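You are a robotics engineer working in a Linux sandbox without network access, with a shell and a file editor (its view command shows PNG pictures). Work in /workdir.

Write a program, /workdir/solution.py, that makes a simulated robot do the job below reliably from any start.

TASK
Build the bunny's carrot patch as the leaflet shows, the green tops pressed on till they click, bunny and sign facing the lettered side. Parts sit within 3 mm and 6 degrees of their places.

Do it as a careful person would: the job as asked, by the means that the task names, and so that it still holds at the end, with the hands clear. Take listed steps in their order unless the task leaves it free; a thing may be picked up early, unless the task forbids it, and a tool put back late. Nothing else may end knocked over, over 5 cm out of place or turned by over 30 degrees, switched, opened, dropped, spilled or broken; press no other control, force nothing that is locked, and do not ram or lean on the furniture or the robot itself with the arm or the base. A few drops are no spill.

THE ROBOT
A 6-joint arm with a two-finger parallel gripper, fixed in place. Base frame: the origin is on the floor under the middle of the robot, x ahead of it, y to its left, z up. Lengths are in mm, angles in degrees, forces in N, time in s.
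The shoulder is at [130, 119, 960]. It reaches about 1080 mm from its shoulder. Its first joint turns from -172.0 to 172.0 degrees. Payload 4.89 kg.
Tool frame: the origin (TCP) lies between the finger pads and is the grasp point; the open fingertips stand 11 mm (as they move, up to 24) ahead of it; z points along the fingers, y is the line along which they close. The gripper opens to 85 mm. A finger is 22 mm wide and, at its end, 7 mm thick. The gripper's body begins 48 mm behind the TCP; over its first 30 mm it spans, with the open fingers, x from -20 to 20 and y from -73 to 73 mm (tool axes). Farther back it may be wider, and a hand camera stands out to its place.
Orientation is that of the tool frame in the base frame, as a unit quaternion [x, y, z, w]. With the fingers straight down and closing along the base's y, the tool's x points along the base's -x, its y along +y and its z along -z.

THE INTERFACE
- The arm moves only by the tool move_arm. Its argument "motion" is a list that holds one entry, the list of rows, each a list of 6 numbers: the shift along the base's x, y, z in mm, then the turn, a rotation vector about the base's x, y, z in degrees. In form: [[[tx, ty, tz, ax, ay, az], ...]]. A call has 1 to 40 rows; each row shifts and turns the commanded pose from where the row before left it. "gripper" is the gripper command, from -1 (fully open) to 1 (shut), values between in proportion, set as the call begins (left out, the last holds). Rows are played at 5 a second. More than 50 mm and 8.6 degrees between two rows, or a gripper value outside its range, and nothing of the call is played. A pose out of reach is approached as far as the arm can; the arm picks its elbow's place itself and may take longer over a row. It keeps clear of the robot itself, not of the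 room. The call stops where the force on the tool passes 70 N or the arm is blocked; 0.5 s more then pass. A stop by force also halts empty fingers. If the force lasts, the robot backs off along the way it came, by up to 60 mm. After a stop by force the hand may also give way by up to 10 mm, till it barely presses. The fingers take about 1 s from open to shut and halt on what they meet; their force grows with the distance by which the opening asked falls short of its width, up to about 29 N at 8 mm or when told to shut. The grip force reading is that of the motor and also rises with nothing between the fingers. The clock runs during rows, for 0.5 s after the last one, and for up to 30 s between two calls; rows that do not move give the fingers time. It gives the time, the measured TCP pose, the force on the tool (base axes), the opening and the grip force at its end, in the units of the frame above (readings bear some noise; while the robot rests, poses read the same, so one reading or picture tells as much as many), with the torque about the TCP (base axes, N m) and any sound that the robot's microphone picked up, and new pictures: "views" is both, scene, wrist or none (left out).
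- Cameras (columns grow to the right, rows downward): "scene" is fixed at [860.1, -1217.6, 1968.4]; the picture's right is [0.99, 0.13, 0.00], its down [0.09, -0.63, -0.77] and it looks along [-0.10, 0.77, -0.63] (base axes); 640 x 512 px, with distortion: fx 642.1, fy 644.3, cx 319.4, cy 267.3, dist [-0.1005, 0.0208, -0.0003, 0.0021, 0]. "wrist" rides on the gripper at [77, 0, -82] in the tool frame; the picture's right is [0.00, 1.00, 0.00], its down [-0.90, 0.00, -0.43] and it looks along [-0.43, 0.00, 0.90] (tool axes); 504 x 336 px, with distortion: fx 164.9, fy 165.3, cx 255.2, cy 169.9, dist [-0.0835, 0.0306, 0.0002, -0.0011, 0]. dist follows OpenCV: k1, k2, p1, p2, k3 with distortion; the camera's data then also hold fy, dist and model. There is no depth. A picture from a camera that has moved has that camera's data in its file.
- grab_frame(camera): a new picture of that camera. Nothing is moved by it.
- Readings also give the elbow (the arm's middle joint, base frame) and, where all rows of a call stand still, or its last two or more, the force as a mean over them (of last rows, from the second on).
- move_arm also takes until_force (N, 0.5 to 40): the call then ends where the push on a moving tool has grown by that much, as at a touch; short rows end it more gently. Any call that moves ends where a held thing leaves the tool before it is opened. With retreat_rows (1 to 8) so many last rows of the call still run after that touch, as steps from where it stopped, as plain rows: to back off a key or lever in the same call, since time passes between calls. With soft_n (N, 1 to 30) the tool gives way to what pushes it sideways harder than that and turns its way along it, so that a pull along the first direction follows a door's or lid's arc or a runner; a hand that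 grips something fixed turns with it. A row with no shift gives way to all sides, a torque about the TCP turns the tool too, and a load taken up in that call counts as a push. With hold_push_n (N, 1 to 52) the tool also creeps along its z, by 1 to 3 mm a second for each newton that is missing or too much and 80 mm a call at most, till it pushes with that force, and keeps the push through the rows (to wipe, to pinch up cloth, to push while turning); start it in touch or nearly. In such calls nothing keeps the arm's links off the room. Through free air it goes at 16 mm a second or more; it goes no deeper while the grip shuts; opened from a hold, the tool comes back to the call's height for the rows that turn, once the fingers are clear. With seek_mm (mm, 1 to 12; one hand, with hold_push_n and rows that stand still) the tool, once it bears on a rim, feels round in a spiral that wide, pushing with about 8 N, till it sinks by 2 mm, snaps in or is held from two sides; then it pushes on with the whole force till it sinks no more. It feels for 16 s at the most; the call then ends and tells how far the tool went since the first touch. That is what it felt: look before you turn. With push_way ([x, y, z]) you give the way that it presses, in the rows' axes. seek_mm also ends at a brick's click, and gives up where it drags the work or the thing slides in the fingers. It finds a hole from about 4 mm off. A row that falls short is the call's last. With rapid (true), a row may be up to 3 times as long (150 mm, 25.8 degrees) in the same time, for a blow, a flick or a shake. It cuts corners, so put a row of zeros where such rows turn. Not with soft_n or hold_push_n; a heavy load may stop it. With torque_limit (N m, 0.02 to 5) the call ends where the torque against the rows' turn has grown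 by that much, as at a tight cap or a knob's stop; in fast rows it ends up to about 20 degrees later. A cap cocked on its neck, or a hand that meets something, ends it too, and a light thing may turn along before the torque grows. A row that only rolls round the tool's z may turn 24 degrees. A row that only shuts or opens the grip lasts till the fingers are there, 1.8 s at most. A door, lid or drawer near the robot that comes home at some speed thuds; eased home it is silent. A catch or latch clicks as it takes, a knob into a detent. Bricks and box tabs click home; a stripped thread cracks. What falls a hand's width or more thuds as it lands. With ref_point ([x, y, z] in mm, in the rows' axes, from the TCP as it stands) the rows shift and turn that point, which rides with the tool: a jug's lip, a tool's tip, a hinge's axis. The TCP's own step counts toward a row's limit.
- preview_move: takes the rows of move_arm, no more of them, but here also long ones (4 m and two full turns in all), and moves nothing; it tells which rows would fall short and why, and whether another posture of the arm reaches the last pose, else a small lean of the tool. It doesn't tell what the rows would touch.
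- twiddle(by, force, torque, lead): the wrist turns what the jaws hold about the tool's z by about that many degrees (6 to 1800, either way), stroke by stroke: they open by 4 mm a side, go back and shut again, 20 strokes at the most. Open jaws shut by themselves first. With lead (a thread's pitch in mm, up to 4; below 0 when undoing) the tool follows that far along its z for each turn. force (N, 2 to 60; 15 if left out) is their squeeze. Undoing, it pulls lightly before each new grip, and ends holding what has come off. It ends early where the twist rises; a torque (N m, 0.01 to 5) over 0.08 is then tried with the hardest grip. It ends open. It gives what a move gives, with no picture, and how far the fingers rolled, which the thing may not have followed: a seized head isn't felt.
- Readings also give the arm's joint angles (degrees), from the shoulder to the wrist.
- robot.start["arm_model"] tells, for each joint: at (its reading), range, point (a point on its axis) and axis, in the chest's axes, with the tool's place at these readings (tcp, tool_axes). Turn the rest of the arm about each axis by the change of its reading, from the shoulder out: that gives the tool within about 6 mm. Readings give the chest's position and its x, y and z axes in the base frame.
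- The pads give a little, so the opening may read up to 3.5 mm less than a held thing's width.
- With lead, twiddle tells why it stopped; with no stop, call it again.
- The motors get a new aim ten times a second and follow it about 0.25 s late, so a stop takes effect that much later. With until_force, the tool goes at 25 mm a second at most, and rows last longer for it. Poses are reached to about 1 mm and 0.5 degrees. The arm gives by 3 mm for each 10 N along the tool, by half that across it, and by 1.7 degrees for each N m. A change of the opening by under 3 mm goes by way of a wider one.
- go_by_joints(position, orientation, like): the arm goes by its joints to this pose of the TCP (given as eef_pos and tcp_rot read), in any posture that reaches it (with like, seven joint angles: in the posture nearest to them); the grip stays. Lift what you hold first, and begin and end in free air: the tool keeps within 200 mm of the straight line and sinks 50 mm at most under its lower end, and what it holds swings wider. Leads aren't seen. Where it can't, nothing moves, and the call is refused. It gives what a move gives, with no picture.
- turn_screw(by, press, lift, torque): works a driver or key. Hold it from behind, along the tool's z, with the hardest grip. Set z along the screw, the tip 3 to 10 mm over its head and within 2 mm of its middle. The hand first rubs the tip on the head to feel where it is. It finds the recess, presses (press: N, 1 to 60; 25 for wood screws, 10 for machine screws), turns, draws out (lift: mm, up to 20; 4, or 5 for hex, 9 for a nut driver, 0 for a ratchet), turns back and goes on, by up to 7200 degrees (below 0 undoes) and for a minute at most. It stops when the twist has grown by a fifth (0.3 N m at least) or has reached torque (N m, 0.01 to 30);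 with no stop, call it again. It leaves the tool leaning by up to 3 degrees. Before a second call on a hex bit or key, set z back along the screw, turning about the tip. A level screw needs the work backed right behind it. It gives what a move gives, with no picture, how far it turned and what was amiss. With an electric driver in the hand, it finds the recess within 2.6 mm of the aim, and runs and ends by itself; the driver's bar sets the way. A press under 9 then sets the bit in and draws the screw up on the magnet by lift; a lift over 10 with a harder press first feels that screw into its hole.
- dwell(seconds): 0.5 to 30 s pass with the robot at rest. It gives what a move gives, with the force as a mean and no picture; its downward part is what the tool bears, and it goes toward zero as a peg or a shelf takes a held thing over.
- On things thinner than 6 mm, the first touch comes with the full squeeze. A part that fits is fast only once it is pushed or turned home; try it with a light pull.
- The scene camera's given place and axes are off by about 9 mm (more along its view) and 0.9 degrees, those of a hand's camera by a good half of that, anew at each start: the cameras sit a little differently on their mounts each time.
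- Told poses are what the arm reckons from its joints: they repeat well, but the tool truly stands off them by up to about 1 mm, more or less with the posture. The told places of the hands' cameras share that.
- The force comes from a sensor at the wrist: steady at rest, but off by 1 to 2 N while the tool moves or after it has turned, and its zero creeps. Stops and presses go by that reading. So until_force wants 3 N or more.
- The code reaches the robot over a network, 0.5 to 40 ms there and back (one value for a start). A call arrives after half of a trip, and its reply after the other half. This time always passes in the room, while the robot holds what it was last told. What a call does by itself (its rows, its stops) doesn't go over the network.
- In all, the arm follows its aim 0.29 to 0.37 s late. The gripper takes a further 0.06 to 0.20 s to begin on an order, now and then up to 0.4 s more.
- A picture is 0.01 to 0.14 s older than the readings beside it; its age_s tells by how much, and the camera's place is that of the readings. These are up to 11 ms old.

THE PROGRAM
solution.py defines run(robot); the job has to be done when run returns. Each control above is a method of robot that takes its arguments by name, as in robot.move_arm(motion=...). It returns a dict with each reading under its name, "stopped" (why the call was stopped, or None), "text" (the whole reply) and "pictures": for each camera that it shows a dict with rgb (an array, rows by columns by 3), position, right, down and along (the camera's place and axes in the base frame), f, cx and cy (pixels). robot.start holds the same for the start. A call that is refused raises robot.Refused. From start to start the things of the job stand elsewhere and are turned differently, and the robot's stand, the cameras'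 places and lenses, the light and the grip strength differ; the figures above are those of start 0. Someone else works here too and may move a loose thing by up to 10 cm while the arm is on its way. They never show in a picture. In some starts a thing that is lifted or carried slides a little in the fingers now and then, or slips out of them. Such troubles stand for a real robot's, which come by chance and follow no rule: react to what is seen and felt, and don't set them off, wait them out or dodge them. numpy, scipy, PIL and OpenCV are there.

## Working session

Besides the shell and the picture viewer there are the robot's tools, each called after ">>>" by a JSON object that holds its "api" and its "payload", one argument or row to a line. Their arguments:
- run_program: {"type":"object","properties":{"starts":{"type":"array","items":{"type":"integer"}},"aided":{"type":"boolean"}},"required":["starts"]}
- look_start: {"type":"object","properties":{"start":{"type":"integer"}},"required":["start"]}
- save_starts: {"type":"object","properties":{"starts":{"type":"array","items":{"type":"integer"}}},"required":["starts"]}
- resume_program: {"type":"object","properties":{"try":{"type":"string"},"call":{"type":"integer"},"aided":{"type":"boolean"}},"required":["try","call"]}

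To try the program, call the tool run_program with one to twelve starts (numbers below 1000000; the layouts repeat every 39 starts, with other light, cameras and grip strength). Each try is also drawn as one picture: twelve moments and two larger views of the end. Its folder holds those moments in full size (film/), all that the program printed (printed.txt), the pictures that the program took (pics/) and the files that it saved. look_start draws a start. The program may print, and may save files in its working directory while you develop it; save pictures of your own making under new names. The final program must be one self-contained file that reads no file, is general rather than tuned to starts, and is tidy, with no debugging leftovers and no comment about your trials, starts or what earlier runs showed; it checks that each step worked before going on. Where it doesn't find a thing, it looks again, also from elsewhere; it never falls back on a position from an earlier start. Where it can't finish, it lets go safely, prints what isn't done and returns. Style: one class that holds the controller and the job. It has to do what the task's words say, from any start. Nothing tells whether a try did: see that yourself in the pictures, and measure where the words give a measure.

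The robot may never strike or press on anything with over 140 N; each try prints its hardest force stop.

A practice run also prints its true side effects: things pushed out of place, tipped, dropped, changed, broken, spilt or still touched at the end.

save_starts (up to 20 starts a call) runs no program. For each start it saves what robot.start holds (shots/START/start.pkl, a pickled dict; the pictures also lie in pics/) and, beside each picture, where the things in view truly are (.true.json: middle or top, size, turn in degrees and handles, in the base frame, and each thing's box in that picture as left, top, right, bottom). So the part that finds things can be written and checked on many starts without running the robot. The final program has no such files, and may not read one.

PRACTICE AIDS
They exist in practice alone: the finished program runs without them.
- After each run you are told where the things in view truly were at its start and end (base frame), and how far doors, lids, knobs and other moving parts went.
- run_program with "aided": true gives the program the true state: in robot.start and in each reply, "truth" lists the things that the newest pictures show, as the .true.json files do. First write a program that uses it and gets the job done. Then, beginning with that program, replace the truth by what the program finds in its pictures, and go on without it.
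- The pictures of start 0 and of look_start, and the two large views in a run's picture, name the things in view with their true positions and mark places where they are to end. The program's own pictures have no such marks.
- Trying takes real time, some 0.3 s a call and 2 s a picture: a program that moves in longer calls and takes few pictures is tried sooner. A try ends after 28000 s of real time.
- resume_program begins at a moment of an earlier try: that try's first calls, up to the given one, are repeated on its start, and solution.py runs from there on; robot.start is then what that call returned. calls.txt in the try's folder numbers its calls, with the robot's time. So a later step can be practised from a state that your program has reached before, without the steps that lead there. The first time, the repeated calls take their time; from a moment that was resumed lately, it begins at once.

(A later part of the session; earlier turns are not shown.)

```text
chest axes: [[1.0, -0.0001, 0.0], [0.0001, 1.0, 0.0], [0.0, 0.0, 1.0]] 1.4963762760162354 0.9937005043029785
['stopped', 'text', 'taken', 'truth', 'pictures'] taken clock: 12.3
eef_pos: [511.1, -163.6, 1070.0]
tcp_rot: [0.172, 0.985, 0.0, -0.002]
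wrist_force: [-0.9, 0.8, 0.0]
wrist_torque: [-0.12, -0.1, -0.03]
width: 85.3
grip_force: 0.1
joint angles: [-36.1, -3.2, 0.0, 103.8, 100.4, 90.0, -16.3]
elbow: [45.0, 20.1, 1384.0]
joints allow a turn about the tool's z of: [190.0, -150.0]
chest position: [0.0, -0.0, 960.0]
chest axes: [[1.0, -0.0001, 0.0], [0.0001, 1.0, 0.0], [0.0, 0.0, 1.0]] 1.5425758361816406 1.0910074710845947
['stopped', 'text', 'taken', 'truth', 'pictures'] taken clock: 14.6
eef_pos: [394.0, -398.7, 1070.1]
tcp_rot: [0.423, 0.906, 0.0, 0.003]
wrist_force: [-1.1, 1.2, -1.1]
wrist_torque: [-0.23, -0.1, -0.06]
width: 85.3
grip_force: 0.0
joint angles: [-65.1, 2.2, 0.0, 98.6, 101.0, 89.8, -15.0]
elbow: [72.9, -12.0, 1385.0]
joints allow a turn about the tool's z of: [190.0, -160.0]
chest position: [0.0, -0.1, 960.0]
chest axes: [[1.0, -0.0001, 0.0], [0.0001, 1.0, 0.0001], [0.0, -0.0001, 1.0]] 1.56134033203125 1.8059585094451904
['stopped', 'text', 'taken', 'truth', 'pictures'] taken clock: 16.4
eef_pos: [450.2, -556.7, 1070.5]
tcp_rot: [0.462, 0.887, 0.0, 0.0]
wrist_force: [-1.8, 1.4, -0.5]
wrist_torque: [-0.26, -0.22, -0.07]
width: 85.3
grip_force: 0.2
joint angles: [-66.3, 24.5, 0.0, 70.5, 95.0, 90.0, -11.2]
elbow: [137.1, -158.9, 1347.0]
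joints allow a turn about the tool's z of: [180.0, -160.0]
chest position: [0.0, -0.0, 960.0]
chest axes: [[1.0, -0.0001, 0.0], [0.0001, 1.0, 0.0], [0.0, 0.0, 1.0]] 1.4412367343902588 1.0152978897094727

start 9: the program ran to its end; ended at 15 s after 11 calls; force stops 0; side effects: none; picture: runs/007_start9/film.png
truly, at the start (base frame, mm): garden bed middle [447.0, -388.0, 783.0], turned 141.0 degrees; short picket fence middle [417.0, -132.0, 772.0], turned -67.0 degrees; short picket fence middle [463.0, -113.0, 772.0], turned -67.0 degrees; long picket fence middle [509.0, -94.0, 772.0], turned -67.0 degrees; long picket fence middle [555.0, -74.0, 772.0], turned -67.0 degrees; wooden carrot middle [713.0, -677.0, 781.0], turned -128.0 degrees; wooden carrot middle [471.0, -815.0, 781.0], turned 41.0 degrees; wooden carrot middle [299.0, -573.0, 781.0], turned -18.0 degrees; wooden bunny middle [415.0, -849.0, 805.0], turned -105.0 degrees; carrot sign middle [531.0, -630.0, 811.0], turned -90.0 degrees; carrot top middle [391.0, -614.0, 787.0], turned -90.0 degrees; carrot top middle [391.0, -676.0, 787.0], turned -90.0 degrees; carrot top middle [391.0, -738.0, 787.0], turned -90.0 degrees; leaflet middle [734.0, -405.0, 873.0], turned -90.0 degrees; fence holder middle [486.0, -103.0, 750.0], turned -67.0 degrees
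truly, at the end (base frame, mm): garden bed middle [447.0, -388.0, 783.0], turned 141.0 degrees; short picket fence middle [417.0, -132.0, 772.0], turned -67.0 degrees; short picket fence middle [463.0, -113.0, 772.0], turned -67.0 degrees; long picket fence middle [509.0, -94.0, 772.0], turned -67.0 degrees; long picket fence middle [555.0, -74.0, 772.0], turned -67.0 degrees; wooden carrot middle [713.0, -677.0, 781.0], turned -128.0 degrees; wooden carrot middle [471.0, -815.0, 781.0], turned 41.0 degrees; wooden carrot middle [299.0, -573.0, 781.0], turned -18.0 degrees; wooden bunny middle [415.0, -849.0, 805.0], turned -105.0 degrees; carrot sign middle [531.0, -630.0, 811.0], turned -90.0 degrees; carrot top middle [391.0, -614.0, 787.0], turned -90.0 degrees; carrot top middle [391.0, -676.0, 787.0], turned -90.0 degrees; carrot top middle [391.0, -738.0, 787.0], turned -90.0 degrees; parts holder middle [461.0, -675.0, 756.0], turned -90.0 degrees; leaflet middle [734.0, -405.0, 873.0], turned -90.0 degrees
tcp_rot: [-0.383, 0.924, -0.002, 0.001]
wrist_force: [2.0, 0.4, -0.6]
wrist_torque: [-0.07, 0.29, -0.05]
width: 85.2
grip_force: 0.1
joint angles: [28.9, -3.4, 0.0, 104.0, 100.7, 90.1, -16.1]
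elbow: [35.1, -6.1, 1384.1]
joints allow a turn about the tool's z of: [190.0, -150.0]
chest position: [0.1, 0.0, 959.8]
chest axes: [[1.0, 0.0001, 0.0], [-0.0001, 1.0, 0.0], [0.0, 0.0, 1.0]] 3.379818916320801 1.7271065711975098
['stopped', 'text', 'taken', 'truth', 'pictures'] taken clock: 8.6
eef_pos: [530.1, 99.7, 1070.3]
tcp_rot: [-0.104, 0.995, 0.002, -0.002]
wrist_force: [0.5, 0.5, 0.1]
wrist_torque: [-0.1, 0.06, -0.03]
width: 85.2
grip_force: 0.2
joint angles: [-4.3, -3.1, 0.0, 103.6, 100.3, 89.8, -16.2]
elbow: [38.3, 9.2, 1384.2]
joints allow a turn about the tool's z of: [190.0, -150.0]
chest position: [0.1, 0.0, 959.8]
chest axes: [[1.0, -0.0001, 0.0], [0.0001, 1.0, 0.0], [0.0, 0.0, 1.0]] 1.5226716995239258 0.891793966293335
['stopped', 'text', 'taken', 'truth', 'pictures'] taken clock: 10.8
eef_pos: [511.1, -163.7, 1070.1]
tcp_rot: [0.175, 0.985, 0.001, 0.004]
wrist_force: [-1.3, 0.1, 1.0]
wrist_torque: [-0.01, -0.2, 0.02]
width: 85.2
grip_force: 0.2
joint angles: [-36.3, -3.5, 0.0, 104.2, 100.9, 89.8, -16.2]
elbow: [43.0, 20.8, 1383.9]
joints allow a turn about the tool's z of: [190.0, -150.0]
chest position: [0.1, 0.0, 959.8]
chest axes: [[1.0, -0.0001, 0.0], [0.0001, 1.0, 0.0], [0.0, 0.0, 1.0]] 1.5909581184387207 0.991959810256958
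['stopped', 'text', 'taken', 'truth', 'pictures'] taken clock: 13.1
eef_pos: [393.3, -399.1, 1069.9]
tcp_rot: [0.421, 0.907, 0.0, -0.001]
wrist_force: [-2.1, -0.3, 1.8]
wrist_torque: [0.06, -0.34, 0.05]
width: 85.2
grip_force: 0.0
joint angles: [-65.0, 2.4, 0.0, 98.3, 100.6, 90.1, -15.2]
elbow: [74.0, -12.9, 1385.1]
joints allow a turn about the tool's z of: [190.0, -160.0]
chest position: [0.1, 0.0, 959.8]
chest axes: [[1.0, -0.0001, 0.0], [0.0001, 1.0, 0.0], [0.0, 0.0, 1.0]] 1.5953724384307861 1.7209959030151367
['stopped', 'text', 'taken', 'truth', 'pictures'] taken clock: 14.9
eef_pos: [451.2, -556.4, 1070.0]
tcp_rot: [0.46, 0.888, 0.001, -0.001]
wrist_force: [-2.6, 0.1, 1.6]
wrist_torque: [-0.01, -0.41, 0.05]
width: 85.2
grip_force: 0.0
joint angles: [-66.2, 24.6, 0.0, 70.5, 94.9, 90.1, -11.4]
elbow: [138.2, -159.0, 1347.0]
joints allow a turn about the tool's z of: [180.0, -160.0]
chest position: [0.1, 0.0, 959.8]
chest axes: [[1.0, -0.0001, 0.0], [0.0001, 1.0, 0.0], [0.0, 0.0, 1.0]] 1.4473633766174316 1.0808417797088623

start 10: the program ran to its end; ended at 16 s after 11 calls; force stops 0; side effects: none; picture: runs/007_start10/film.png
truly, at the start (base frame, mm): garden bed middle [537.0, -419.0, 783.0], turned -90.0 degrees; short picket fence middle [523.0, -166.0, 772.0], turned -52.0 degrees; short picket fence middle [563.0, -135.0, 772.0], turned -52.0 degrees; long picket fence middle [602.0, -105.0, 772.0], turned -52.0 degrees; long picket fence middle [642.0, -74.0, 772.0], turned -52.0 degrees; wooden carrot middle [712.0, -515.0, 781.0], turned -9.0 degrees; wooden carrot middle [662.0, -538.0, 781.0], turned -36.0 degrees; wooden carrot middle [453.0, -660.0, 781.0], turned -37.0 degrees; wooden bunny middle [869.0, -628.0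, 805.0], turned 17.0 degrees; carrot sign middle [677.0, -635.0, 811.0], turned -90.0 degrees; carrot top middle [537.0, -618.0, 787.0], turned -90.0 degrees; carrot top middle [536.0, -680.0, 787.0], turned -90.0 degrees; carrot top middle [536.0, -742.0, 787.0], turned -90.0 degrees
truly, at the end (base frame, mm): garden bed middle [537.0, -419.0, 783.0], turned -90.0 degrees; short picket fence middle [523.0, -166.0, 772.0], turned -52.0 degrees; short picket fence middle [563.0, -135.0, 772.0], turned -52.0 degrees; long picket fence middle [602.0, -105.0, 772.0], turned -52.0 degrees; long picket fence middle [642.0, -74.0, 772.0], turned -52.0 degrees; wooden carrot middle [712.0, -515.0, 781.0], turned -9.0 degrees; wooden carrot middle [662.0, -538.0, 781.0], turned -36.0 degrees; wooden carrot middle [453.0, -660.0, 781.0], turned -37.0 degrees; wooden bunny middle [869.0, -628.0, 805.0], turned 17.0 degrees; carrot sign middle [677.0, -635.0, 811.0], turned -90.0 degrees; carrot top middle [537.0, -618.0, 787.0], turned -90.0 degrees; carrot top middle [536.0, -680.0, 787.0], turned -90.0 degrees; carrot top middle [536.0, -742.0, 787.0], turned -90.0 degrees; parts holder middle [606.0, -680.0, 756.0], turned -90.0 degrees
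9, 1070.5]
tcp_rot: [-0.385, 0.923, 0.0, 0.0]
wrist_force: [-0.8, 0.9, -1.0]
wrist_torque: [-0.14, -0.03, -0.07]
width: 85.1
grip_force: 0.1
joint angles: [28.8, -3.4, 0.0, 104.0, 100.6, 90.0, -16.6]
elbow: [35.0, -6.1, 1384.0]
joints allow a turn about the tool's z of: [190.0, -150.0]
chest position: [0.2, 0.0, 960.1]
chest axes: [[1.0, 0.0001, 0.0], [-0.0001, 1.0, 0.0], [0.0, 0.0, 1.0]] 3.437120199203491 1.9705517292022705
['stopped', 'text', 'taken', 'truth', 'pictures'] taken clock: 9.1
eef_pos: [530.1, 99.5, 1069.5]
tcp_rot: [-0.104, 0.995, -0.002, 0.001]
wrist_force: [-0.4, 0.3, 0.2]
wrist_torque: [-0.03, 0.0, 0.0]
width: 85.1
grip_force: 0.0
joint angles: [-4.2, -3.3, 0.0, 104.0, 100.9, 90.1, -16.1]
elbow: [36.2, 8.9, 1384.0]
joints allow a turn about the tool's z of: [190.0, -160.0]
chest position: [0.2, 0.0, 960.1]
chest axes: [[1.0, -0.0001, 0.0], [0.0001, 1.0, 0.0], [0.0, 0.0, 1.0]] 1.5605311393737793 0.8926799297332764
['stopped', 'text', 'taken', 'truth', 'pictures'] taken clock: 11.4
eef_pos: [510.5, -163.6, 1070.3]
tcp_rot: [0.172, 0.985, 0.001, 0.001]
wrist_force: [0.3, -0.7, 0.8]
wrist_torque: [0.08, 0.05, 0.05]
width: 85.1
grip_force: 0.1
joint angles: [-36.2, -3.4, 0.0, 104.0, 100.6, 89.9, -16.4]
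elbow: [44.0, 20.9, 1384.0]
joints allow a turn about the tool's z of: [190.0, -150.0]
chest position: [0.2, 0.0, 960.1]
chest axes: [[1.0, -0.0001, 0.0], [0.0001, 1.0, 0.0], [0.0, 0.0, 1.0]] 1.5932869911193848 0.8626949787139893
['stopped', 'text', 'taken', 'truth', 'pictures'] taken clock: 13.7
eef_pos: [394.6, -398.1, 1070.0]
tcp_rot: [0.423, 0.906, 0.001, 0.0]
wrist_force: [0.6, -1.4, 1.9]
wrist_torque: [0.19, 0.08, 0.08]
width: 85.1
grip_force: 0.0
joint angles: [-64.9, 2.4, 0.0, 98.3, 100.5, 89.9, -14.9]
elbow: [74.1, -13.1, 1385.0]
joints allow a turn about the tool's z of: [190.0, -160.0]
chest position: [0.2, 0.0, 960.1]
chest axes: [[1.0, -0.0001, 0.0], [0.0001, 1.0, 0.0], [0.0, 0.0, 1.0]] 1.58111572265625 1.8493051528930664
['stopped', 'text', 'taken', 'truth', 'pictures'] taken clock: 15.6
eef_pos: [450.0, -557.5, 1070.1]
tcp_rot: [0.461, 0.887, 0.0, -0.001]
wrist_force: [0.5, -1.2, 2.3]
wrist_torque: [0.18, 0.01, 0.09]
width: 85.1
grip_force: 0.0
joint angles: [-66.4, 24.6, 0.0, 70.4, 95.0, 90.0, -11.5]
elbow: [136.9, -159.1, 1346.1]
joints allow a turn about the tool's z of: [180.0, -160.0]
chest position: [0.2, 0.0, 960.1]
chest axes: [[1.0, -0.0001, 0.0], [0.0001, 1.0, 0.0], [0.0, 0.0, 1.0]] 1.3026652336120605 0.8468034267425537

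start 12: the program ran to its end; ended at 13 s after 11 calls; force stops 0; side effects: none; picture: runs/007_start12/film.png
truly, at the start (base frame, mm): garden bed middle [537.0, -316.0, 783.0], turned 84.0 degrees; short picket fence middle [442.0, -43.0, 772.0], turned -92.0 degrees; short picket fence middle [492.0, -45.0, 772.0], turned -92.0 degrees; long picket fence middle [542.0, -47.0, 772.0], turned -92.0 degrees; long picket fence middle [592.0, -49.0, 772.0], turned -92.0 degrees; wooden carrot middle [345.0, -349.0, 781.0], turned 84.0 degrees; wooden carrot middle [703.0, -579.0, 781.0], turned -56.0 degrees; wooden carrot middle [465.0, -473.0, 781.0], turned 15.0 degrees; wooden bunny middle [424.0, -803.0, 805.0], turned -170.0 degrees; carrot sign middle [541.0, -570.0, 811.0], turned -87.0 degrees; carrot top middle [400.0, -562.0, 787.0], turned -87.0 degrees; carrot top middle [404.0, -624.0, 787.0], turned -87.0 degrees; carrot top middle [407.0, -686.0, 787.0], turned -87.0 degrees; fence holder middle [517.0, -46.0, 750.0], turned -92.0 degrees; leaflet middle [762.0, -320.0, 873.0], turned -86.0 degrees
truly, at the end (base frame, mm): garden bed middle [537.0, -316.0, 783.0], turned 84.0 degrees; short picket fence middle [492.0, -45.0, 772.0], turned -92.0 degrees; long picket fence middle [542.0, -47.0, 772.0], turned -92.0 degrees; wooden carrot middle [345.0, -349.0, 781.0], turned 84.0 degrees; wooden carrot middle [703.0, -579.0, 781.0], turned -56.0 degrees; wooden carrot middle [465.0, -473.0, 781.0], turned 15.0 degrees; wooden bunny middle [424.0, -803.0, 805.0], turned -170.0 degrees; carrot sign middle [541.0, -570.0, 811.0], turned -87.0 degrees; carrot top middle [400.0, -562.0, 787.0], turned -87.0 degrees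; carrot top middle [404.0, -624.0, 787.0], turned -87.0 degrees; carrot top middle [407.0, -686.0, 787.0], turned -87.0 degrees; parts holder middle [474.0, -619.0, 756.0], turned -87.0 degrees
_rot: [-0.383, 0.924, 0.001, 0.0]
wrist_force: [-0.7, 1.2, 1.7]
wrist_torque: [-0.19, -0.11, 0.01]
width: 85.2
grip_force: 0.0
joint angles: [28.8, -3.3, 0.0, 103.9, 100.5, 90.0, -16.2]
elbow: [35.1, -6.0, 1383.9]
joints allow a turn about the tool's z of: [190.0, -150.0]
chest position: [-0.2, -0.0, 960.1]
chest axes: [[1.0, 0.0001, 0.0], [-0.0001, 1.0, 0.0], [0.0, 0.0, 1.0]] 2.201724052429199 1.978888988494873
['stopped', 'text', 'taken', 'truth', 'pictures'] taken clock: 7.0
eef_pos: [530.1, 98.8, 1070.3]
tcp_rot: [-0.104, 0.995, 0.0, -0.002]
wrist_force: [0.0, 0.0, 1.1]
wrist_torque: [0.0, -0.01, 0.01]
width: 85.2
grip_force: 0.1
joint angles: [-4.3, -3.1, 0.0, 103.6, 100.3, 90.0, -16.3]
elbow: [37.9, 8.9, 1383.9]
joints allow a turn about the tool's z of: [190.0, -150.0]
chest position: [-0.2, -0.0, 960.1]
chest axes: [[1.0, -0.0001, 0.0], [0.0001, 1.0, 0.0], [0.0, 0.0, 1.0]] 1.664937973022461 1.364351749420166
['stopped', 'text', 'taken', 'truth', 'pictures'] taken clock: 9.3
eef_pos: [510.6, -163.4, 1069.8]
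tcp_rot: [0.173, 0.985, -0.001, -0.001]
wrist_force: [0.5, -0.7, -0.6]
wrist_torque: [0.1, 0.07, 0.01]
width: 85.2
grip_force: 0.0
joint angles: [-36.1, -3.3, 0.0, 103.9, 100.5, 90.2, -16.2]
elbow: [44.1, 20.2, 1384.0]
joints allow a turn about the tool's z of: [190.0, -150.0]
chest position: [-0.2, -0.0, 960.1]
chest axes: [[1.0, -0.0001, 0.0], [0.0001, 1.0, 0.0], [0.0, 0.0, 1.0]] 1.6654529571533203 1.050673484802246
['stopped', 'text', 'taken', 'truth', 'pictures'] taken clock: 11.5
eef_pos: [394.6, -398.9, 1070.2]
tcp_rot: [0.423, 0.906, 0.001, 0.002]
wrist_force: [1.5, -2.3, -1.5]
wrist_torque: [0.33, 0.2, 0.01]
width: 85.2
grip_force: 0.0
joint angles: [-65.0, 2.3, 0.0, 98.4, 100.8, 89.8, -15.0]
elbow: [72.9, -12.1, 1385.0]
joints allow a turn about the tool's z of: [190.0, -160.0]
chest position: [-0.2, -0.1, 960.1]
chest axes: [[1.0, -0.0001, 0.0], [0.0001, 1.0, 0.0], [0.0, 0.0, 1.0]] 1.6442420482635498 1.2191941738128662
['stopped', 'text', 'taken', 'truth', 'pictures'] taken clock: 13.4
eef_pos: [450.1, -556.6, 1070.1]
tcp_rot: [0.462, 0.887, -0.003, -0.001]
wrist_force: [1.1, -1.6, -1.9]
wrist_torque: [0.25, 0.15, -0.01]
width: 85.2
grip_force: 0.1
joint angles: [-66.2, 24.4, 0.0, 70.7, 95.3, 90.4, -11.1]
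elbow: [137.0, -158.0, 1347.2]
joints allow a turn about the tool's z of: [180.0, -160.0]
chest position: [-0.2, -0.0, 960.1]
chest axes: [[1.0, -0.0001, 0.0], [0.0001, 1.0, 0.0], [0.0, 0.0, 1.0]] 1.3884403705596924 1.4124383926391602

start 17: the program ran to its end; ended at 14 s after 11 calls; force stops 0; side effects: none; picture: runs/007_start17/film.png
truly, at the start (base frame, mm): garden bed middle [406.0, -412.0, 783.0], turned 98.0 degrees; short picket fence middle [429.0, -149.0, 772.0], turned -84.0 degrees; short picket fence middle [478.0, -144.0, 772.0], turned -84.0 degrees; long picket fence middle [528.0, -138.0, 772.0], turned -84.0 degrees; long picket fence middle [578.0, -133.0, 772.0], turned -84.0 degrees; wooden carrot middle [308.0, -602.0, 781.0], turned -122.0 degrees; wooden carrot middle [434.0, -865.0, 781.0], turned -152.0 degrees; wooden carrot middle [679.0, -708.0, 781.0], turned -97.0 degrees; wooden bunny middle [506.0, -578.0, 805.0], turned -151.0 degrees; carrot sign middle [531.0, -680.0, 811.0], turned -90.0 degrees; carrot top middle [391.0, -664.0, 787.0], turned -90.0 degrees; carrot top middle [391.0, -726.0, 787.0], turned -90.0 degrees; carrot top middle [391.0, -788.0, 787.0], turned -90.0 degrees; fence holder middle [503.0, -141.0, 750.0], turned -84.0 degrees; leaflet middle [735.0, -445.0, 873.0], turned -90.0 degrees
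truly, at the end (base frame, mm): garden bed middle [406.0, -412.0, 783.0], turned 98.0 degrees; short picket fence middle [429.0, -149.0, 772.0], turned -84.0 degrees; short picket fence middle [478.0, -144.0, 772.0], turned -84.0 degrees; long picket fence middle [528.0, -138.0, 772.0], turned -84.0 degrees; long picket fence middle [578.0, -133.0, 772.0], turned -84.0 degrees; wooden carrot middle [308.0, -602.0, 781.0], turned -122.0 degrees; wooden carrot middle [434.0, -865.0, 781.0], turned -152.0 degrees; wooden carrot middle [679.0, -708.0, 781.0], turned -97.0 degrees; wooden bunny middle [506.0, -578.0, 805.0], turned -151.0 degrees; carrot sign middle [531.0, -680.0, 811.0], turned -90.0 degrees; carrot top middle [391.0, -664.0, 787.0], turned -90.0 degrees; carrot top middle [391.0, -726.0, 787.0], turned -90.0 degrees; carrot top middle [391.0, -788.0, 787.0], turned -90.0 degrees; parts holder middle [461.0, -725.0, 756.0], turned -90.0 degrees; leaflet middle [735.0, -445.0, 873.0], turned -90.0 degrees
_rot: [-0.384, 0.923, -0.003, -0.001]
wrist_force: [0.7, 0.2, -0.5]
wrist_torque: [0.04, -0.03, -0.07]
width: 85.2
grip_force: 0.0
joint angles: [28.9, -3.2, 0.0, 103.7, 100.5, 90.3, -16.3]
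elbow: [36.0, -4.9, 1384.0]
joints allow a turn about the tool's z of: [190.0, -150.0]
chest position: [0.0, -0.2, 959.9]
chest axes: [[1.0, 0.0001, 0.0], [-0.0001, 1.0, 0.0], [0.0, 0.0, 1.0]] 3.01920485496521 1.987682819366455
['stopped', 'text', 'taken', 'truth', 'pictures'] taken clock: 8.1
eef_pos: [529.4, 99.5, 1069.8]
tcp_rot: [-0.105, 0.994, 0.003, 0.002]
wrist_force: [0.3, 0.1, -0.1]
wrist_torque: [0.0, 0.01, -0.04]
width: 85.2
grip_force: 0.0
joint angles: [-4.5, -3.4, 0.0, 104.1, 100.8, 89.6, -16.5]
elbow: [34.8, 9.0, 1384.0]
joints allow a turn about the tool's z of: [190.0, -150.0]
chest position: [0.0, -0.2, 959.9]
chest axes: [[1.0, -0.0001, 0.0], [0.0001, 1.0, 0.0], [0.0, 0.0, 1.0]] 1.636683702468872 0.897042989730835
['stopped', 'text', 'taken', 'truth', 'pictures'] taken clock: 10.3
eef_pos: [510.9, -163.8, 1070.5]
tcp_rot: [0.173, 0.985, 0.0, -0.003]
wrist_force: [-0.6, -0.4, 0.7]
wrist_torque: [0.04, -0.02, 0.02]
width: 85.2
grip_force: 0.1
joint angles: [-36.1, -3.2, 0.0, 103.7, 100.2, 90.1, -16.2]
elbow: [45.0, 19.0, 1384.0]
joints allow a turn about the tool's z of: [190.0, -160.0]
chest position: [0.0, -0.2, 959.9]
chest axes: [[1.0, -0.0001, 0.0], [0.0001, 1.0, 0.0], [0.0, 0.0, 1.0]] 1.684619426727295 0.8309051990509033
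['stopped', 'text', 'taken', 'truth', 'pictures'] taken clock: 12.6
eef_pos: [394.3, -398.6, 1069.9]
tcp_rot: [0.425, 0.905, -0.001, 0.002]
wrist_force: [-0.8, -1.1, 1.0]
wrist_torque: [0.09, 0.03, 0.09]
width: 85.2
grip_force: 0.2
joint angles: [-65.0, 2.2, 0.0, 98.6, 101.1, 89.9, -14.7]
elbow: [73.2, -11.9, 1385.0]
joints allow a turn about the tool's z of: [190.0, -160.0]
chest position: [0.0, -0.3, 959.9]
chest axes: [[1.0, -0.0001, 0.0], [0.0001, 1.0, 0.0], [0.0, 0.0, 1.0]] 1.622337818145752 2.0809311866760254
['stopped', 'text', 'taken', 'truth', 'pictures'] taken clock: 14.4
eef_pos: [450.2, -556.4, 1069.7]
tcp_rot: [0.463, 0.886, -0.002, -0.001]
wrist_force: [-0.8, -1.2, 1.3]
wrist_torque: [0.11, 0.04, 0.07]
width: 85.2
grip_force: 0.1
joint angles: [-66.3, 24.4, 0.0, 70.8, 95.2, 90.1, -11.1]
elbow: [137.0, -158.0, 1346.9]
joints allow a turn about the tool's z of: [180.0, -160.0]
chest position: [0.0, -0.2, 959.9]
chest axes: [[1.0, -0.0001, 0.0], [0.0001, 1.0, 0.0], [0.0, 0.0, 1.0]] 1.3701128959655762 0.8468685150146484

start 21: the program ran to its end; ended at 16 s after 11 calls; force stops 0; side effects: none; picture: runs/007_start21/film.png
truly, at the start (base frame, mm): garden bed middle [594.0, -285.0, 783.0], turned 92.0 degrees; short picket fence middle [612.0, 7.0, 772.0], turned -66.0 degrees; short picket fence middle [658.0, 27.0, 772.0], turned -66.0 degrees; long picket fence middle [704.0, 48.0, 772.0], turned -66.0 degrees; long picket fence middle [750.0, 68.0, 772.0], turned -66.0 degrees; wooden carrot middle [532.0, -464.0, 781.0], turned -163.0 degrees; wooden carrot middle [903.0, -578.0, 781.0], turned 69.0 degrees; wooden carrot middle [816.0, -518.0, 781.0], turned 22.0 degrees; wooden bunny middle [733.0, -372.0, 805.0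], turned 88.0 degrees; carrot sign middle [731.0, -530.0, 811.0], turned -90.0 degrees; carrot top middle [591.0, -514.0, 787.0], turned -90.0 degrees; carrot top middle [591.0, -576.0, 787.0], turned -90.0 degrees; carrot top middle [591.0, -638.0, 787.0], turned -90.0 degrees
truly, at the end (base frame, mm): garden bed middle [594.0, -285.0, 783.0], turned 92.0 degrees; long picket fence middle [704.0, 48.0, 772.0], turned -66.0 degrees; long picket fence middle [750.0, 68.0, 772.0], turned -66.0 degrees; wooden carrot middle [532.0, -464.0, 781.0], turned -163.0 degrees; wooden carrot middle [903.0, -578.0, 781.0], turned 69.0 degrees; wooden carrot middle [816.0, -518.0, 781.0], turned 22.0 degrees; wooden bunny middle [733.0, -372.0, 805.0], turned 88.0 degrees; carrot sign middle [731.0, -530.0, 811.0], turned -90.0 degrees; carrot top middle [591.0, -514.0, 787.0], turned -90.0 degrees; carrot top middle [591.0, -576.0, 787.0], turned -90.0 degrees; carrot top middle [591.0, -638.0, 787.0], turned -90.0 degrees; parts holder middle [661.0, -575.0, 756.0], turned -90.0 degrees
070.5]
tcp_rot: [-0.383, 0.924, -0.001, 0.0]
wrist_force: [3.0, 0.0, 0.3]
wrist_torque: [0.0, 0.43, 0.0]
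width: 85.1
grip_force: 0.0
joint angles: [28.8, -3.3, 0.0, 103.8, 100.5, 90.1, -16.2]
elbow: [35.0, -6.0, 1384.1]
joints allow a turn about the tool's z of: [190.0, -150.0]
chest position: [0.0, 0.2, 959.9]
chest axes: [[1.0, 0.0001, 0.0], [-0.0001, 1.0, 0.0], [0.0, 0.0, 1.0]] 3.7312941551208496 1.9512972831726074
['stopped', 'text', 'taken', 'truth', 'pictures'] taken clock: 9.2
eef_pos: [529.7, 99.9, 1069.7]
tcp_rot: [-0.105, 0.994, 0.002, 0.002]
wrist_force: [1.0, 0.2, 0.4]
wrist_torque: [-0.02, 0.14, -0.01]
width: 85.1
grip_force: 0.1
joint angles: [-4.3, -3.4, 0.0, 104.0, 100.8, 89.8, -16.4]
elbow: [36.1, 9.0, 1384.0]
joints allow a turn about the tool's z of: [190.0, -150.0]
chest position: [0.0, 0.2, 959.9]
chest axes: [[1.0, -0.0001, 0.0], [0.0001, 1.0, 0.0], [0.0, 0.0, 1.0]] 1.5538485050201416 0.8469293117523193
['stopped', 'text', 'taken', 'truth', 'pictures'] taken clock: 11.5
eef_pos: [510.5, -164.3, 1069.5]
tcp_rot: [0.175, 0.984, 0.0, -0.002]
wrist_force: [-0.6, -0.1, 0.7]
wrist_torque: [0.01, -0.1, -0.01]
width: 85.1
grip_force: 0.1
joint angles: [-36.3, -3.2, 0.0, 103.9, 100.4, 90.0, -16.1]
elbow: [45.0, 20.1, 1384.0]
joints allow a turn about the tool's z of: [190.0, -150.0]
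chest position: [0.0, 0.2, 959.9]
chest axes: [[1.0, -0.0001, 0.0], [0.0001, 1.0, 0.0], [0.0, 0.0, 1.0]] 1.528186559677124 1.5027213096618652
['stopped', 'text', 'taken', 'truth', 'pictures'] taken clock: 13.8
eef_pos: [394.5, -398.3, 1070.4]
tcp_rot: [0.423, 0.906, 0.001, 0.0]
wrist_force: [-1.7, 0.2, -0.4]
wrist_torque: [-0.01, -0.24, 0.0]
width: 85.1
grip_force: 0.0
joint angles: [-65.0, 2.3, 0.0, 98.2, 100.5, 89.9, -15.0]
elbow: [74.2, -13.0, 1385.1]
joints allow a turn about the tool's z of: [190.0, -160.0]
chest position: [0.0, 0.2, 959.9]
chest axes: [[1.0, -0.0001, 0.0], [0.0001, 1.0, 0.0], [0.0, 0.0, 1.0]] 1.5932092666625977 1.8264989852905273
['stopped', 'text', 'taken', 'truth', 'pictures'] taken clock: 15.7
eef_pos: [449.9, -557.0, 1069.6]
tcp_rot: [0.462, 0.887, 0.001, -0.002]
wrist_force: [-2.4, -0.1, 0.5]
wrist_torque: [0.05, -0.35, 0.0]
width: 85.1
grip_force: 0.0
joint angles: [-66.4, 24.6, 0.0, 70.5, 94.9, 90.1, -11.3]
elbow: [137.1, -159.0, 1346.2]
joints allow a turn about the tool's z of: [180.0, -160.0]
chest position: [0.0, 0.2, 959.9]
chest axes: [[1.0, -0.0001, 0.0], [0.0001, 1.0, 0.0], [0.0, 0.0, 1.0]] 1.517848014831543 1.1717524528503418

start 22: the program ran to its end; ended at 15 s after 11 calls; force stops 0; side effects: none; picture: runs/007_start22/film.png
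truly, at the start (base frame, mm): garden bed middle [452.0, -392.0, 783.0], turned -144.0 degrees; short picket fence middle [383.0, -96.0, 772.0], turned -80.0 degrees; short picket fence middle [432.0, -88.0, 772.0], turned -80.0 degrees; long picket fence middle [482.0, -79.0, 772.0], turned -80.0 degrees; long picket fence middle [531.0, -70.0, 772.0], turned -80.0 degrees; wooden carrot middle [409.0, -634.0, 781.0], turned -23.0 degrees; wooden carrot middle [668.0, -707.0, 781.0], turned 126.0 degrees; wooden carrot middle [532.0, -814.0, 781.0], turned -112.0 degrees; wooden bunny middle [625.0, -393.0, 805.0], turned 113.0 degrees; carrot sign middle [628.0, -620.0, 811.0], turned -94.0 degrees; carrot top middle [489.0, -595.0, 787.0], turned -94.0 degrees; carrot top middle [485.0, -657.0, 787.0], turned -94.0 degrees; carrot top middle [481.0, -718.0, 787.0], turned -94.0 degrees; fence holder middle [457.0, -83.0, 750.0], turned -80.0 degrees; leaflet middle [782.0, -379.0, 873.0], turned -90.0 degrees; parts holder middle [555.0, -660.0, 756.0], turned -94.0 degrees
truly, at the end (base frame, mm): garden bed middle [452.0, -392.0, 783.0], turned -144.0 degrees; short picket fence middle [383.0, -96.0, 772.0], turned -80.0 degrees; short picket fence middle [432.0, -88.0, 772.0], turned -80.0 degrees; long picket fence middle [482.0, -79.0, 772.0], turned -80.0 degrees; long picket fence middle [531.0, -70.0, 772.0], turned -80.0 degrees; wooden carrot middle [409.0, -634.0, 781.0], turned -23.0 degrees; wooden carrot middle [668.0, -707.0, 781.0], turned 126.0 degrees; wooden carrot middle [532.0, -814.0, 781.0], turned -112.0 degrees; wooden bunny middle [625.0, -393.0, 805.0], turned 113.0 degrees; carrot sign middle [628.0, -620.0, 811.0], turned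 -94.0 degrees; carrot top middle [489.0, -595.0, 787.0], turned -94.0 degrees; carrot top middle [485.0, -657.0, 787.0], turned -94.0 degrees; carrot top middle [481.0, -718.0, 787.0], turned -94.0 degrees; parts holder middle [555.0, -660.0, 756.0], turned -94.0 degrees; leaflet middle [782.0, -379.0, 873.0], turned -90.0 degrees
t: [-0.383, 0.924, -0.002, -0.001]
wrist_force: [-1.2, 0.2, -0.3]
wrist_torque: [0.05, -0.2, 0.04]
width: 85.2
grip_force: 0.0
joint angles: [28.9, -3.2, 0.0, 103.8, 100.5, 90.2, -16.1]
elbow: [36.0, -4.9, 1384.0]
joints allow a turn about the tool's z of: [190.0, -150.0]
chest position: [-0.2, -0.2, 960.3]
chest axes: [[1.0, 0.0001, 0.0], [-0.0001, 1.0, 0.0], [0.0, 0.0, 1.0]] 3.297290325164795 1.9731178283691406
['stopped', 'text', 'taken', 'truth', 'pictures'] taken clock: 8.9
eef_pos: [529.1, 99.3, 1069.9]
tcp_rot: [-0.104, 0.995, 0.003, 0.002]
wrist_force: [-0.4, -0.2, 0.4]
wrist_torque: [0.04, -0.07, 0.01]
width: 85.2
grip_force: 0.0
joint angles: [-4.5, -3.5, 0.0, 104.2, 100.8, 89.7, -16.5]
elbow: [35.0, 9.0, 1384.0]
joints allow a turn about the tool's z of: [190.0, -150.0]
chest position: [-0.2, -0.2, 960.3]
chest axes: [[1.0, -0.0001, 0.0], [0.0001, 1.0, 0.0], [0.0, 0.0, 1.0]] 1.6685206890106201 0.8876783847808838
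['stopped', 'text', 'taken', 'truth', 'pictures'] taken clock: 11.2
eef_pos: [511.0, -163.4, 1070.1]
tcp_rot: [0.174, 0.985, 0.0, -0.002]
wrist_force: [1.1, -0.1, 0.9]
wrist_torque: [0.0, 0.17, -0.01]
width: 85.2
grip_force: 0.2
joint angles: [-36.1, -3.2, 0.0, 103.8, 100.4, 90.0, -16.1]
elbow: [45.1, 20.1, 1384.0]
joints allow a turn about the tool's z of: [190.0, -150.0]
chest position: [-0.2, -0.2, 960.3]
chest axes: [[1.0, -0.0001, 0.0], [0.0001, 1.0, 0.0], [0.0, 0.0, 1.0]] 1.5434975624084473 0.9228949546813965
['stopped', 'text', 'taken', 'truth', 'pictures'] taken clock: 13.4
eef_pos: [394.0, -398.7, 1069.6]
tcp_rot: [0.423, 0.906, -0.001, 0.0]
wrist_force: [2.1, -0.7, 1.3]
wrist_torque: [0.02, 0.33, -0.03]
width: 85.2
grip_force: 0.0
joint angles: [-64.9, 2.3, 0.0, 98.4, 100.8, 90.1, -14.9]
elbow: [74.0, -13.2, 1384.9]
joints allow a turn about the tool's z of: [190.0, -160.0]
chest position: [-0.2, -0.2, 960.3]
chest axes: [[1.0, -0.0001, 0.0], [0.0001, 1.0, 0.0], [0.0, 0.0, 1.0]] 1.6439273357391357 1.8994646072387695
['stopped', 'text', 'taken', 'truth', 'pictures'] taken clock: 15.3
eef_pos: [450.5, -557.0, 1069.6]
tcp_rot: [0.459, 0.888, -0.001, 0.0]
wrist_force: [2.4, -0.7, 1.3]
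wrist_torque: [0.01, 0.36, -0.05]
width: 85.2
grip_force: 0.0
joint angles: [-66.3, 24.5, 0.0, 70.6, 95.1, 90.1, -11.6]
elbow: [136.9, -159.1, 1346.9]
joints allow a turn about the tool's z of: [180.0, -160.0]
chest position: [-0.2, -0.2, 960.3]
chest axes: [[1.0, -0.0001, 0.0], [0.0001, 1.0, 0.0], [0.0, 0.0, 1.0]] 1.42457914352417 1.3378314971923828

start 24: the program ran to its end; ended at 14 s after 11 calls; force stops 0; side effects: none; picture: runs/007_start24/film.png
truly, at the start (base frame, mm): garden bed middle [414.0, -395.0, 783.0], turned -90.0 degrees; short picket fence middle [430.0, -136.0, 772.0], turned -73.0 degrees; short picket fence middle [477.0, -121.0, 772.0], turned -73.0 degrees; long picket fence middle [525.0, -106.0, 772.0], turned -73.0 degrees; long picket fence middle [573.0, -91.0, 772.0], turned -73.0 degrees; wooden carrot middle [508.0, -919.0, 781.0], turned -86.0 degrees; wooden carrot middle [591.0, -595.0, 781.0], turned -125.0 degrees; wooden carrot middle [460.0, -586.0, 781.0], turned 132.0 degrees; wooden bunny middle [374.0, -570.0, 805.0], turned 88.0 degrees; carrot sign middle [581.0, -680.0, 811.0], turned -90.0 degrees; carrot top middle [441.0, -664.0, 787.0], turned -90.0 degrees; carrot top middle [441.0, -726.0, 787.0], turned -90.0 degrees; carrot top middle [441.0, -788.0, 787.0], turned -90.0 degrees; fence holder middle [501.0, -113.0, 750.0], turned -73.0 degrees; leaflet middle [785.0, -395.0, 873.0], turned -90.0 degrees
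truly, at the end (base frame, mm): garden bed middle [414.0, -395.0, 783.0], turned -90.0 degrees; short picket fence middle [430.0, -136.0, 772.0], turned -73.0 degrees; short picket fence middle [477.0, -121.0, 772.0], turned -73.0 degrees; long picket fence middle [525.0, -106.0, 772.0], turned -73.0 degrees; long picket fence middle [573.0, -91.0, 772.0], turned -73.0 degrees; wooden carrot middle [508.0, -919.0, 781.0], turned -86.0 degrees; wooden carrot middle [591.0, -595.0, 781.0], turned -125.0 degrees; wooden carrot middle [460.0, -586.0, 781.0], turned 132.0 degrees; wooden bunny middle [374.0, -570.0, 805.0], turned 88.0 degrees; carrot sign middle [581.0, -680.0, 811.0], turned -90.0 degrees; carrot top middle [441.0, -664.0, 787.0], turned -90.0 degrees; carrot top middle [441.0, -726.0, 787.0], turned -90.0 degrees; carrot top middle [441.0, -788.0, 787.0], turned -90.0 degrees; parts holder middle [511.0, -725.0, 756.0], turned -90.0 degrees; leaflet middle [785.0, -395.0, 873.0], turned -90.0 degrees
83, 0.924, -0.002, 0.001]
wrist_force: [-0.2, -0.1, 1.3]
wrist_torque: [0.0, 0.03, -0.06]
width: 85.2
grip_force: 0.0
joint angles: [28.9, -3.3, 0.0, 103.9, 100.7, 90.3, -16.1]
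elbow: [34.9, -6.0, 1383.9]
joints allow a turn about the tool's z of: [190.0, -150.0]
chest position: [-0.0, -0.0, 960.0]
chest axes: [[1.0, 0.0001, 0.0], [-0.0001, 1.0, 0.0], [0.0, 0.0, 1.0]] 2.963059425354004 2.092982769012451
['stopped', 'text', 'taken', 'truth', 'pictures'] taken clock: 7.8
eef_pos: [529.8, 99.6, 1070.1]
tcp_rot: [-0.103, 0.995, 0.003, 0.001]
wrist_force: [-0.2, 0.3, 0.3]
wrist_torque: [-0.04, -0.01, -0.01]
width: 85.2
grip_force: 0.2
joint angles: [-4.4, -3.3, 0.0, 104.0, 100.7, 89.6, -16.2]
elbow: [36.1, 9.1, 1384.0]
joints allow a turn about the tool's z of: [190.0, -150.0]
chest position: [-0.0, -0.0, 960.0]
chest axes: [[1.0, -0.0001, 0.0], [0.0001, 1.0, 0.0], [0.0, 0.0, 1.0]] 1.7154200077056885 0.8275289535522461
['stopped', 'text', 'taken', 'truth', 'pictures'] taken clock: 10.1
eef_pos: [510.7, -163.6, 1070.1]
tcp_rot: [0.174, 0.985, -0.001, -0.002]
wrist_force: [0.2, 0.7, -0.6]
wrist_torque: [-0.08, -0.02, 0.0]
width: 85.2
grip_force: 0.1
joint angles: [-36.1, -3.2, 0.0, 103.8, 100.4, 90.2, -16.1]
elbow: [45.1, 20.1, 1384.1]
joints allow a turn about the tool's z of: [190.0, -150.0]
chest position: [-0.0, -0.0, 960.0]
chest axes: [[1.0, -0.0001, 0.0], [0.0001, 1.0, 0.0], [0.0, 0.0, 1.0]] 1.676741361618042 0.8354396820068359
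['stopped', 'text', 'taken', 'truth', 'pictures'] taken clock: 12.3
eef_pos: [394.0, -398.7, 1069.5]
tcp_rot: [0.422, 0.907, 0.002, 0.001]
wrist_force: [0.1, 0.4, -1.4]
wrist_torque: [-0.05, -0.08, 0.05]
width: 85.2
grip_force: 0.1
joint angles: [-65.1, 2.3, 0.0, 98.4, 100.7, 89.8, -15.1]
elbow: [74.0, -13.0, 1384.9]
joints allow a turn about the tool's z of: [190.0, -160.0]
chest position: [-0.0, -0.1, 960.0]
chest axes: [[1.0, -0.0001, 0.0], [0.0001, 1.0, 0.0], [0.0, 0.0, 1.0]] 1.6655738353729248 2.0292224884033203
['stopped', 'text', 'taken', 'truth', 'pictures'] taken clock: 14.2
eef_pos: [450.7, -556.7, 1070.0]
tcp_rot: [0.462, 0.887, -0.001, 0.0]
wrist_force: [-0.2, 0.5, -1.8]
wrist_torque: [-0.03, -0.12, 0.04]
width: 85.2
grip_force: 0.1
joint angles: [-66.3, 24.4, 0.0, 70.7, 95.3, 90.1, -11.3]
elbow: [136.8, -157.8, 1347.0]
joints allow a turn about the tool's z of: [180.0, -160.0]
chest position: [-0.0, -0.0, 960.0]
chest axes: [[1.0, -0.0001, 0.0], [0.0001, 1.0, 0.0], [0.0, 0.0, 1.0]] 1.3862569332122803 1.5240552425384521

start 31: the program ran to its end; ended at 15 s after 11 calls; force stops 0; side effects: none; picture: runs/007_start31/film.png
truly, at the start (base frame, mm): garden bed middle [560.0, -219.0, 783.0], turned -176.0 degrees; short picket fence middle [566.0, 30.0, 772.0], turned -91.0 degrees; short picket fence middle [616.0, 29.0, 772.0], turned -91.0 degrees; long picket fence middle [666.0, 28.0, 772.0], turned -91.0 degrees; long picket fence middle [716.0, 27.0, 772.0], turned -91.0 degrees; wooden carrot middle [497.0, -348.0, 781.0], turned 57.0 degrees; wooden carrot middle [595.0, -356.0, 781.0], turned 116.0 degrees; wooden carrot middle [685.0, -743.0, 781.0], turned -67.0 degrees; wooden bunny middle [526.0, -410.0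, 805.0], turned -104.0 degrees; carrot sign middle [698.0, -516.0, 811.0], turned -94.0 degrees; carrot top middle [559.0, -490.0, 787.0], turned -94.0 degrees; carrot top middle [555.0, -552.0, 787.0], turned -94.0 degrees; carrot top middle [550.0, -614.0, 787.0], turned -94.0 degrees
truly, at the end (base frame, mm): garden bed middle [560.0, -219.0, 783.0], turned -176.0 degrees; short picket fence middle [566.0, 30.0, 772.0], turned -91.0 degrees; short picket fence middle [616.0, 29.0, 772.0], turned -91.0 degrees; wooden carrot middle [497.0, -348.0, 781.0], turned 57.0 degrees; wooden carrot middle [595.0, -356.0, 781.0], turned 116.0 degrees; wooden carrot middle [685.0, -743.0, 781.0], turned -67.0 degrees; wooden bunny middle [526.0, -410.0, 805.0], turned -104.0 degrees; carrot sign middle [698.0, -516.0, 811.0], turned -94.0 degrees; carrot top middle [559.0, -490.0, 787.0], turned -94.0 degrees; carrot top middle [555.0, -552.0, 787.0], turned -94.0 degrees; carrot top middle [550.0, -614.0, 787.0], turned -94.0 degrees; parts holder middle [625.0, -556.0, 756.0], turned -94.0 degrees
rot: [-0.383, 0.924, -0.002, 0.0]
wrist_force: [0.0, 2.3, -2.6]
wrist_torque: [-0.31, -0.01, -0.03]
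width: 85.1
grip_force: 0.0
joint angles: [29.0, -3.2, 0.0, 103.9, 100.7, 90.2, -16.0]
elbow: [36.1, -5.1, 1384.3]
joints allow a turn about the tool's z of: [190.0, -150.0]
chest position: [-0.1, 0.0, 959.9]
chest axes: [[1.0, 0.0001, 0.0], [-0.0001, 1.0, 0.0], [0.0, 0.0, 1.0]] 3.3835840225219727 1.6534504890441895
['stopped', 'text', 'taken', 'truth', 'pictures'] taken clock: 8.7
eef_pos: [529.9, 99.4, 1069.9]
tcp_rot: [-0.104, 0.995, 0.002, 0.001]
wrist_force: [-0.4, 0.9, -1.1]
wrist_torque: [-0.13, -0.03, -0.02]
width: 85.1
grip_force: 0.1
joint angles: [-4.4, -3.3, 0.0, 103.9, 100.7, 89.8, -16.2]
elbow: [36.1, 9.0, 1384.0]
joints allow a turn about the tool's z of: [190.0, -150.0]
chest position: [-0.0, 0.0, 959.9]
chest axes: [[1.0, -0.0001, -0.0001], [0.0001, 1.0, 0.0], [0.0001, 0.0, 1.0]] 1.60819673538208 0.8065676689147949
['stopped', 'text', 'taken', 'truth', 'pictures'] taken clock: 11.1
eef_pos: [511.3, -164.6, 1069.7]
tcp_rot: [0.174, 0.985, 0.001, -0.001]
wrist_force: [0.1, -0.4, 1.1]
wrist_torque: [0.04, 0.02, 0.02]
width: 85.1
grip_force: 0.0
joint angles: [-36.2, -3.2, 0.0, 103.8, 100.5, 90.0, -16.2]
elbow: [45.1, 19.0, 1384.1]
joints allow a turn about the tool's z of: [190.0, -150.0]
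chest position: [-0.1, 0.0, 959.9]
chest axes: [[1.0, -0.0001, 0.0], [0.0001, 1.0, 0.0], [0.0, 0.0, 1.0]] 1.6079907417297363 0.8986608982086182
['stopped', 'text', 'taken', 'truth', 'pictures'] taken clock: 13.4
eef_pos: [393.5, -397.5, 1070.5]
tcp_rot: [0.423, 0.906, -0.002, 0.0]
wrist_force: [0.5, -2.0, 3.0]
wrist_torque: [0.27, 0.08, 0.05]
width: 85.1
grip_force: 0.0
joint angles: [-64.8, 2.1, 0.0, 98.5, 100.7, 90.2, -14.7]
elbow: [73.1, -11.0, 1385.2]
joints allow a turn about the tool's z of: [190.0, -160.0]
chest position: [-0.1, 0.0, 959.9]
chest axes: [[1.0, -0.0001, 0.0], [0.0001, 1.0, 0.0], [0.0, 0.0, 1.0]] 1.6108918190002441 1.7435076236724854
['stopped', 'text', 'taken', 'truth', 'pictures'] taken clock: 15.3
eef_pos: [450.6, -557.2, 1070.0]
tcp_rot: [0.459, 0.888, 0.002, 0.001]
wrist_force: [0.4, -2.6, 3.7]
wrist_torque: [0.34, 0.06, 0.06]
width: 85.1
grip_force: 0.1
joint angles: [-66.4, 24.6, 0.0, 70.5, 95.0, 89.8, -11.7]
elbow: [137.0, -159.0, 1346.9]
joints allow a turn about the tool's z of: [180.0, -160.0]
chest position: [-0.1, 0.0, 959.9]
chest axes: [[1.0, 0.0, 0.0], [0.0, 1.0, 0.0], [0.0, 0.0, 1.0]] 1.3646667003631592 0.9308900833129883

start 37: the program ran to its end; ended at 14 s after 11 calls; force stops 0; side effects: none; picture: runs/007_start37/film.png
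truly, at the start (base frame, mm): garden bed middle [441.0, -457.0, 783.0], turned -9.0 degrees; short picket fence middle [385.0, -149.0, 772.0], turned -79.0 degrees; short picket fence middle [434.0, -139.0, 772.0], turned -79.0 degrees; long picket fence middle [483.0, -129.0, 772.0], turned -79.0 degrees; long picket fence middle [532.0, -120.0, 772.0], turned -79.0 degrees; wooden carrot middle [465.0, -584.0, 781.0], turned 86.0 degrees; wooden carrot middle [532.0, -602.0, 781.0], turned 21.0 degrees; wooden carrot middle [305.0, -781.0, 781.0], turned 171.0 degrees; wooden bunny middle [375.0, -898.0, 805.0], turned -137.0 degrees; carrot sign middle [515.0, -687.0, 811.0], turned -90.0 degrees; carrot top middle [375.0, -670.0, 787.0], turned -90.0 degrees; carrot top middle [375.0, -732.0, 787.0], turned -90.0 degrees; carrot top middle [375.0, -794.0, 787.0], turned -90.0 degrees; fence holder middle [459.0, -134.0, 750.0], turned -79.0 degrees; leaflet middle [698.0, -428.0, 873.0], turned -88.0 degrees
truly, at the end (base frame, mm): garden bed middle [441.0, -457.0, 783.0], turned -9.0 degrees; short picket fence middle [385.0, -149.0, 772.0], turned -79.0 degrees; short picket fence middle [434.0, -139.0, 772.0], turned -79.0 degrees; long picket fence middle [483.0, -129.0, 772.0], turned -79.0 degrees; long picket fence middle [532.0, -120.0, 772.0], turned -79.0 degrees; wooden carrot middle [465.0, -584.0, 781.0], turned 86.0 degrees; wooden carrot middle [532.0, -602.0, 781.0], turned 21.0 degrees; wooden carrot middle [305.0, -781.0, 781.0], turned 171.0 degrees; wooden bunny middle [375.0, -898.0, 805.0], turned -137.0 degrees; carrot sign middle [515.0, -687.0, 811.0], turned -90.0 degrees; carrot top middle [375.0, -670.0, 787.0], turned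 -90.0 degrees; carrot top middle [375.0, -732.0, 787.0], turned -90.0 degrees; carrot top middle [375.0, -794.0, 787.0], turned -90.0 degrees; parts holder middle [445.0, -732.0, 756.0], turned -90.0 degrees; leaflet middle [698.0, -428.0, 873.0], turned -88.0 degrees
8, 1069.7]
tcp_rot: [-0.381, 0.925, 0.0, -0.001]
wrist_force: [0.1, -3.2, -3.0]
wrist_torque: [0.43, -0.05, -0.03]
width: 85.1
grip_force: 0.0
joint angles: [28.8, -3.2, 0.0, 103.9, 100.6, 90.0, -16.0]
elbow: [36.1, -5.2, 1384.0]
joints allow a turn about the tool's z of: [190.0, -150.0]
chest position: [-0.1, 0.1, 960.0]
chest axes: [[1.0, 0.0001, 0.0], [-0.0001, 1.0, 0.0], [0.0, 0.0, 1.0]] 2.725593328475952 1.7463459968566895
['stopped', 'text', 'taken', 'truth', 'pictures'] taken clock: 7.7
eef_pos: [529.8, 99.2, 1069.7]
tcp_rot: [-0.107, 0.994, 0.0, 0.004]
wrist_force: [0.1, -0.6, -0.3]
wrist_torque: [0.08, 0.02, 0.0]
width: 85.1
grip_force: 0.1
joint angles: [-4.3, -3.4, 0.0, 104.2, 101.1, 89.9, -16.6]
elbow: [34.9, 9.0, 1383.8]
joints allow a turn about the tool's z of: [190.0, -150.0]
chest position: [-0.1, 0.1, 960.0]
chest axes: [[1.0, -0.0001, 0.0], [0.0001, 1.0, 0.0], [0.0, 0.0, 1.0]] 1.54530930519104 0.866119384765625
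['stopped', 'text', 'taken', 'truth', 'pictures'] taken clock: 9.9
eef_pos: [511.2, -164.4, 1069.8]
tcp_rot: [0.176, 0.984, 0.002, -0.004]
wrist_force: [-0.1, 1.7, 1.8]
wrist_torque: [-0.24, 0.01, 0.02]
width: 85.1
grip_force: 0.2
joint angles: [-36.2, -3.0, 0.0, 103.5, 100.0, 90.0, -16.0]
elbow: [45.9, 19.1, 1384.0]
joints allow a turn about the tool's z of: [190.0, -150.0]
chest position: [-0.1, 0.1, 960.0]
chest axes: [[1.0, -0.0001, 0.0], [0.0001, 1.0, 0.0], [0.0, 0.0, 1.0]] 1.6284456253051758 0.866424560546875
['stopped', 'text', 'taken', 'truth', 'pictures'] taken clock: 12.2
eef_pos: [393.3, -398.1, 1070.0]
tcp_rot: [0.421, 0.907, -0.001, 0.001]
wrist_force: [0.4, 2.8, 3.8]
wrist_torque: [-0.41, 0.11, 0.05]
width: 85.1
grip_force: 0.1
joint angles: [-65.0, 2.2, 0.0, 98.5, 100.8, 90.1, -15.1]
elbow: [72.9, -12.0, 1384.9]
joints allow a turn about the tool's z of: [190.0, -160.0]
chest position: [-0.1, 0.1, 960.0]
chest axes: [[1.0, -0.0001, 0.0], [0.0001, 1.0, 0.0], [0.0, 0.0, 1.0]] 1.581585168838501 2.068283796310425
['stopped', 'text', 'taken', 'truth', 'pictures'] taken clock: 14.1
eef_pos: [450.4, -557.0, 1070.0]
tcp_rot: [0.461, 0.887, -0.002, 0.001]
wrist_force: [0.6, 3.6, 4.2]
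wrist_torque: [-0.53, 0.16, 0.04]
width: 85.1
grip_force: 0.2
joint angles: [-66.3, 24.4, 0.0, 70.8, 95.4, 90.0, -11.4]
elbow: [136.9, -158.2, 1347.1]
joints allow a turn about the tool's z of: [180.0, -160.0]
chest position: [-0.1, 0.1, 960.0]
chest axes: [[1.0, 0.0, 0.0], [0.0, 1.0, 0.0], [0.0, 0.0, 1.0]] 1.3121154308319092 0.9211330413818359
```

```bash
cd /workdir; ls runs
```

```text
002_start1
004_start2
005_start5
006_start18
007_start0
007_start1
007_start10
007_start12
007_start17
007_start21
007_start22
007_start24
007_start31
007_start37
007_start6
007_start9
```

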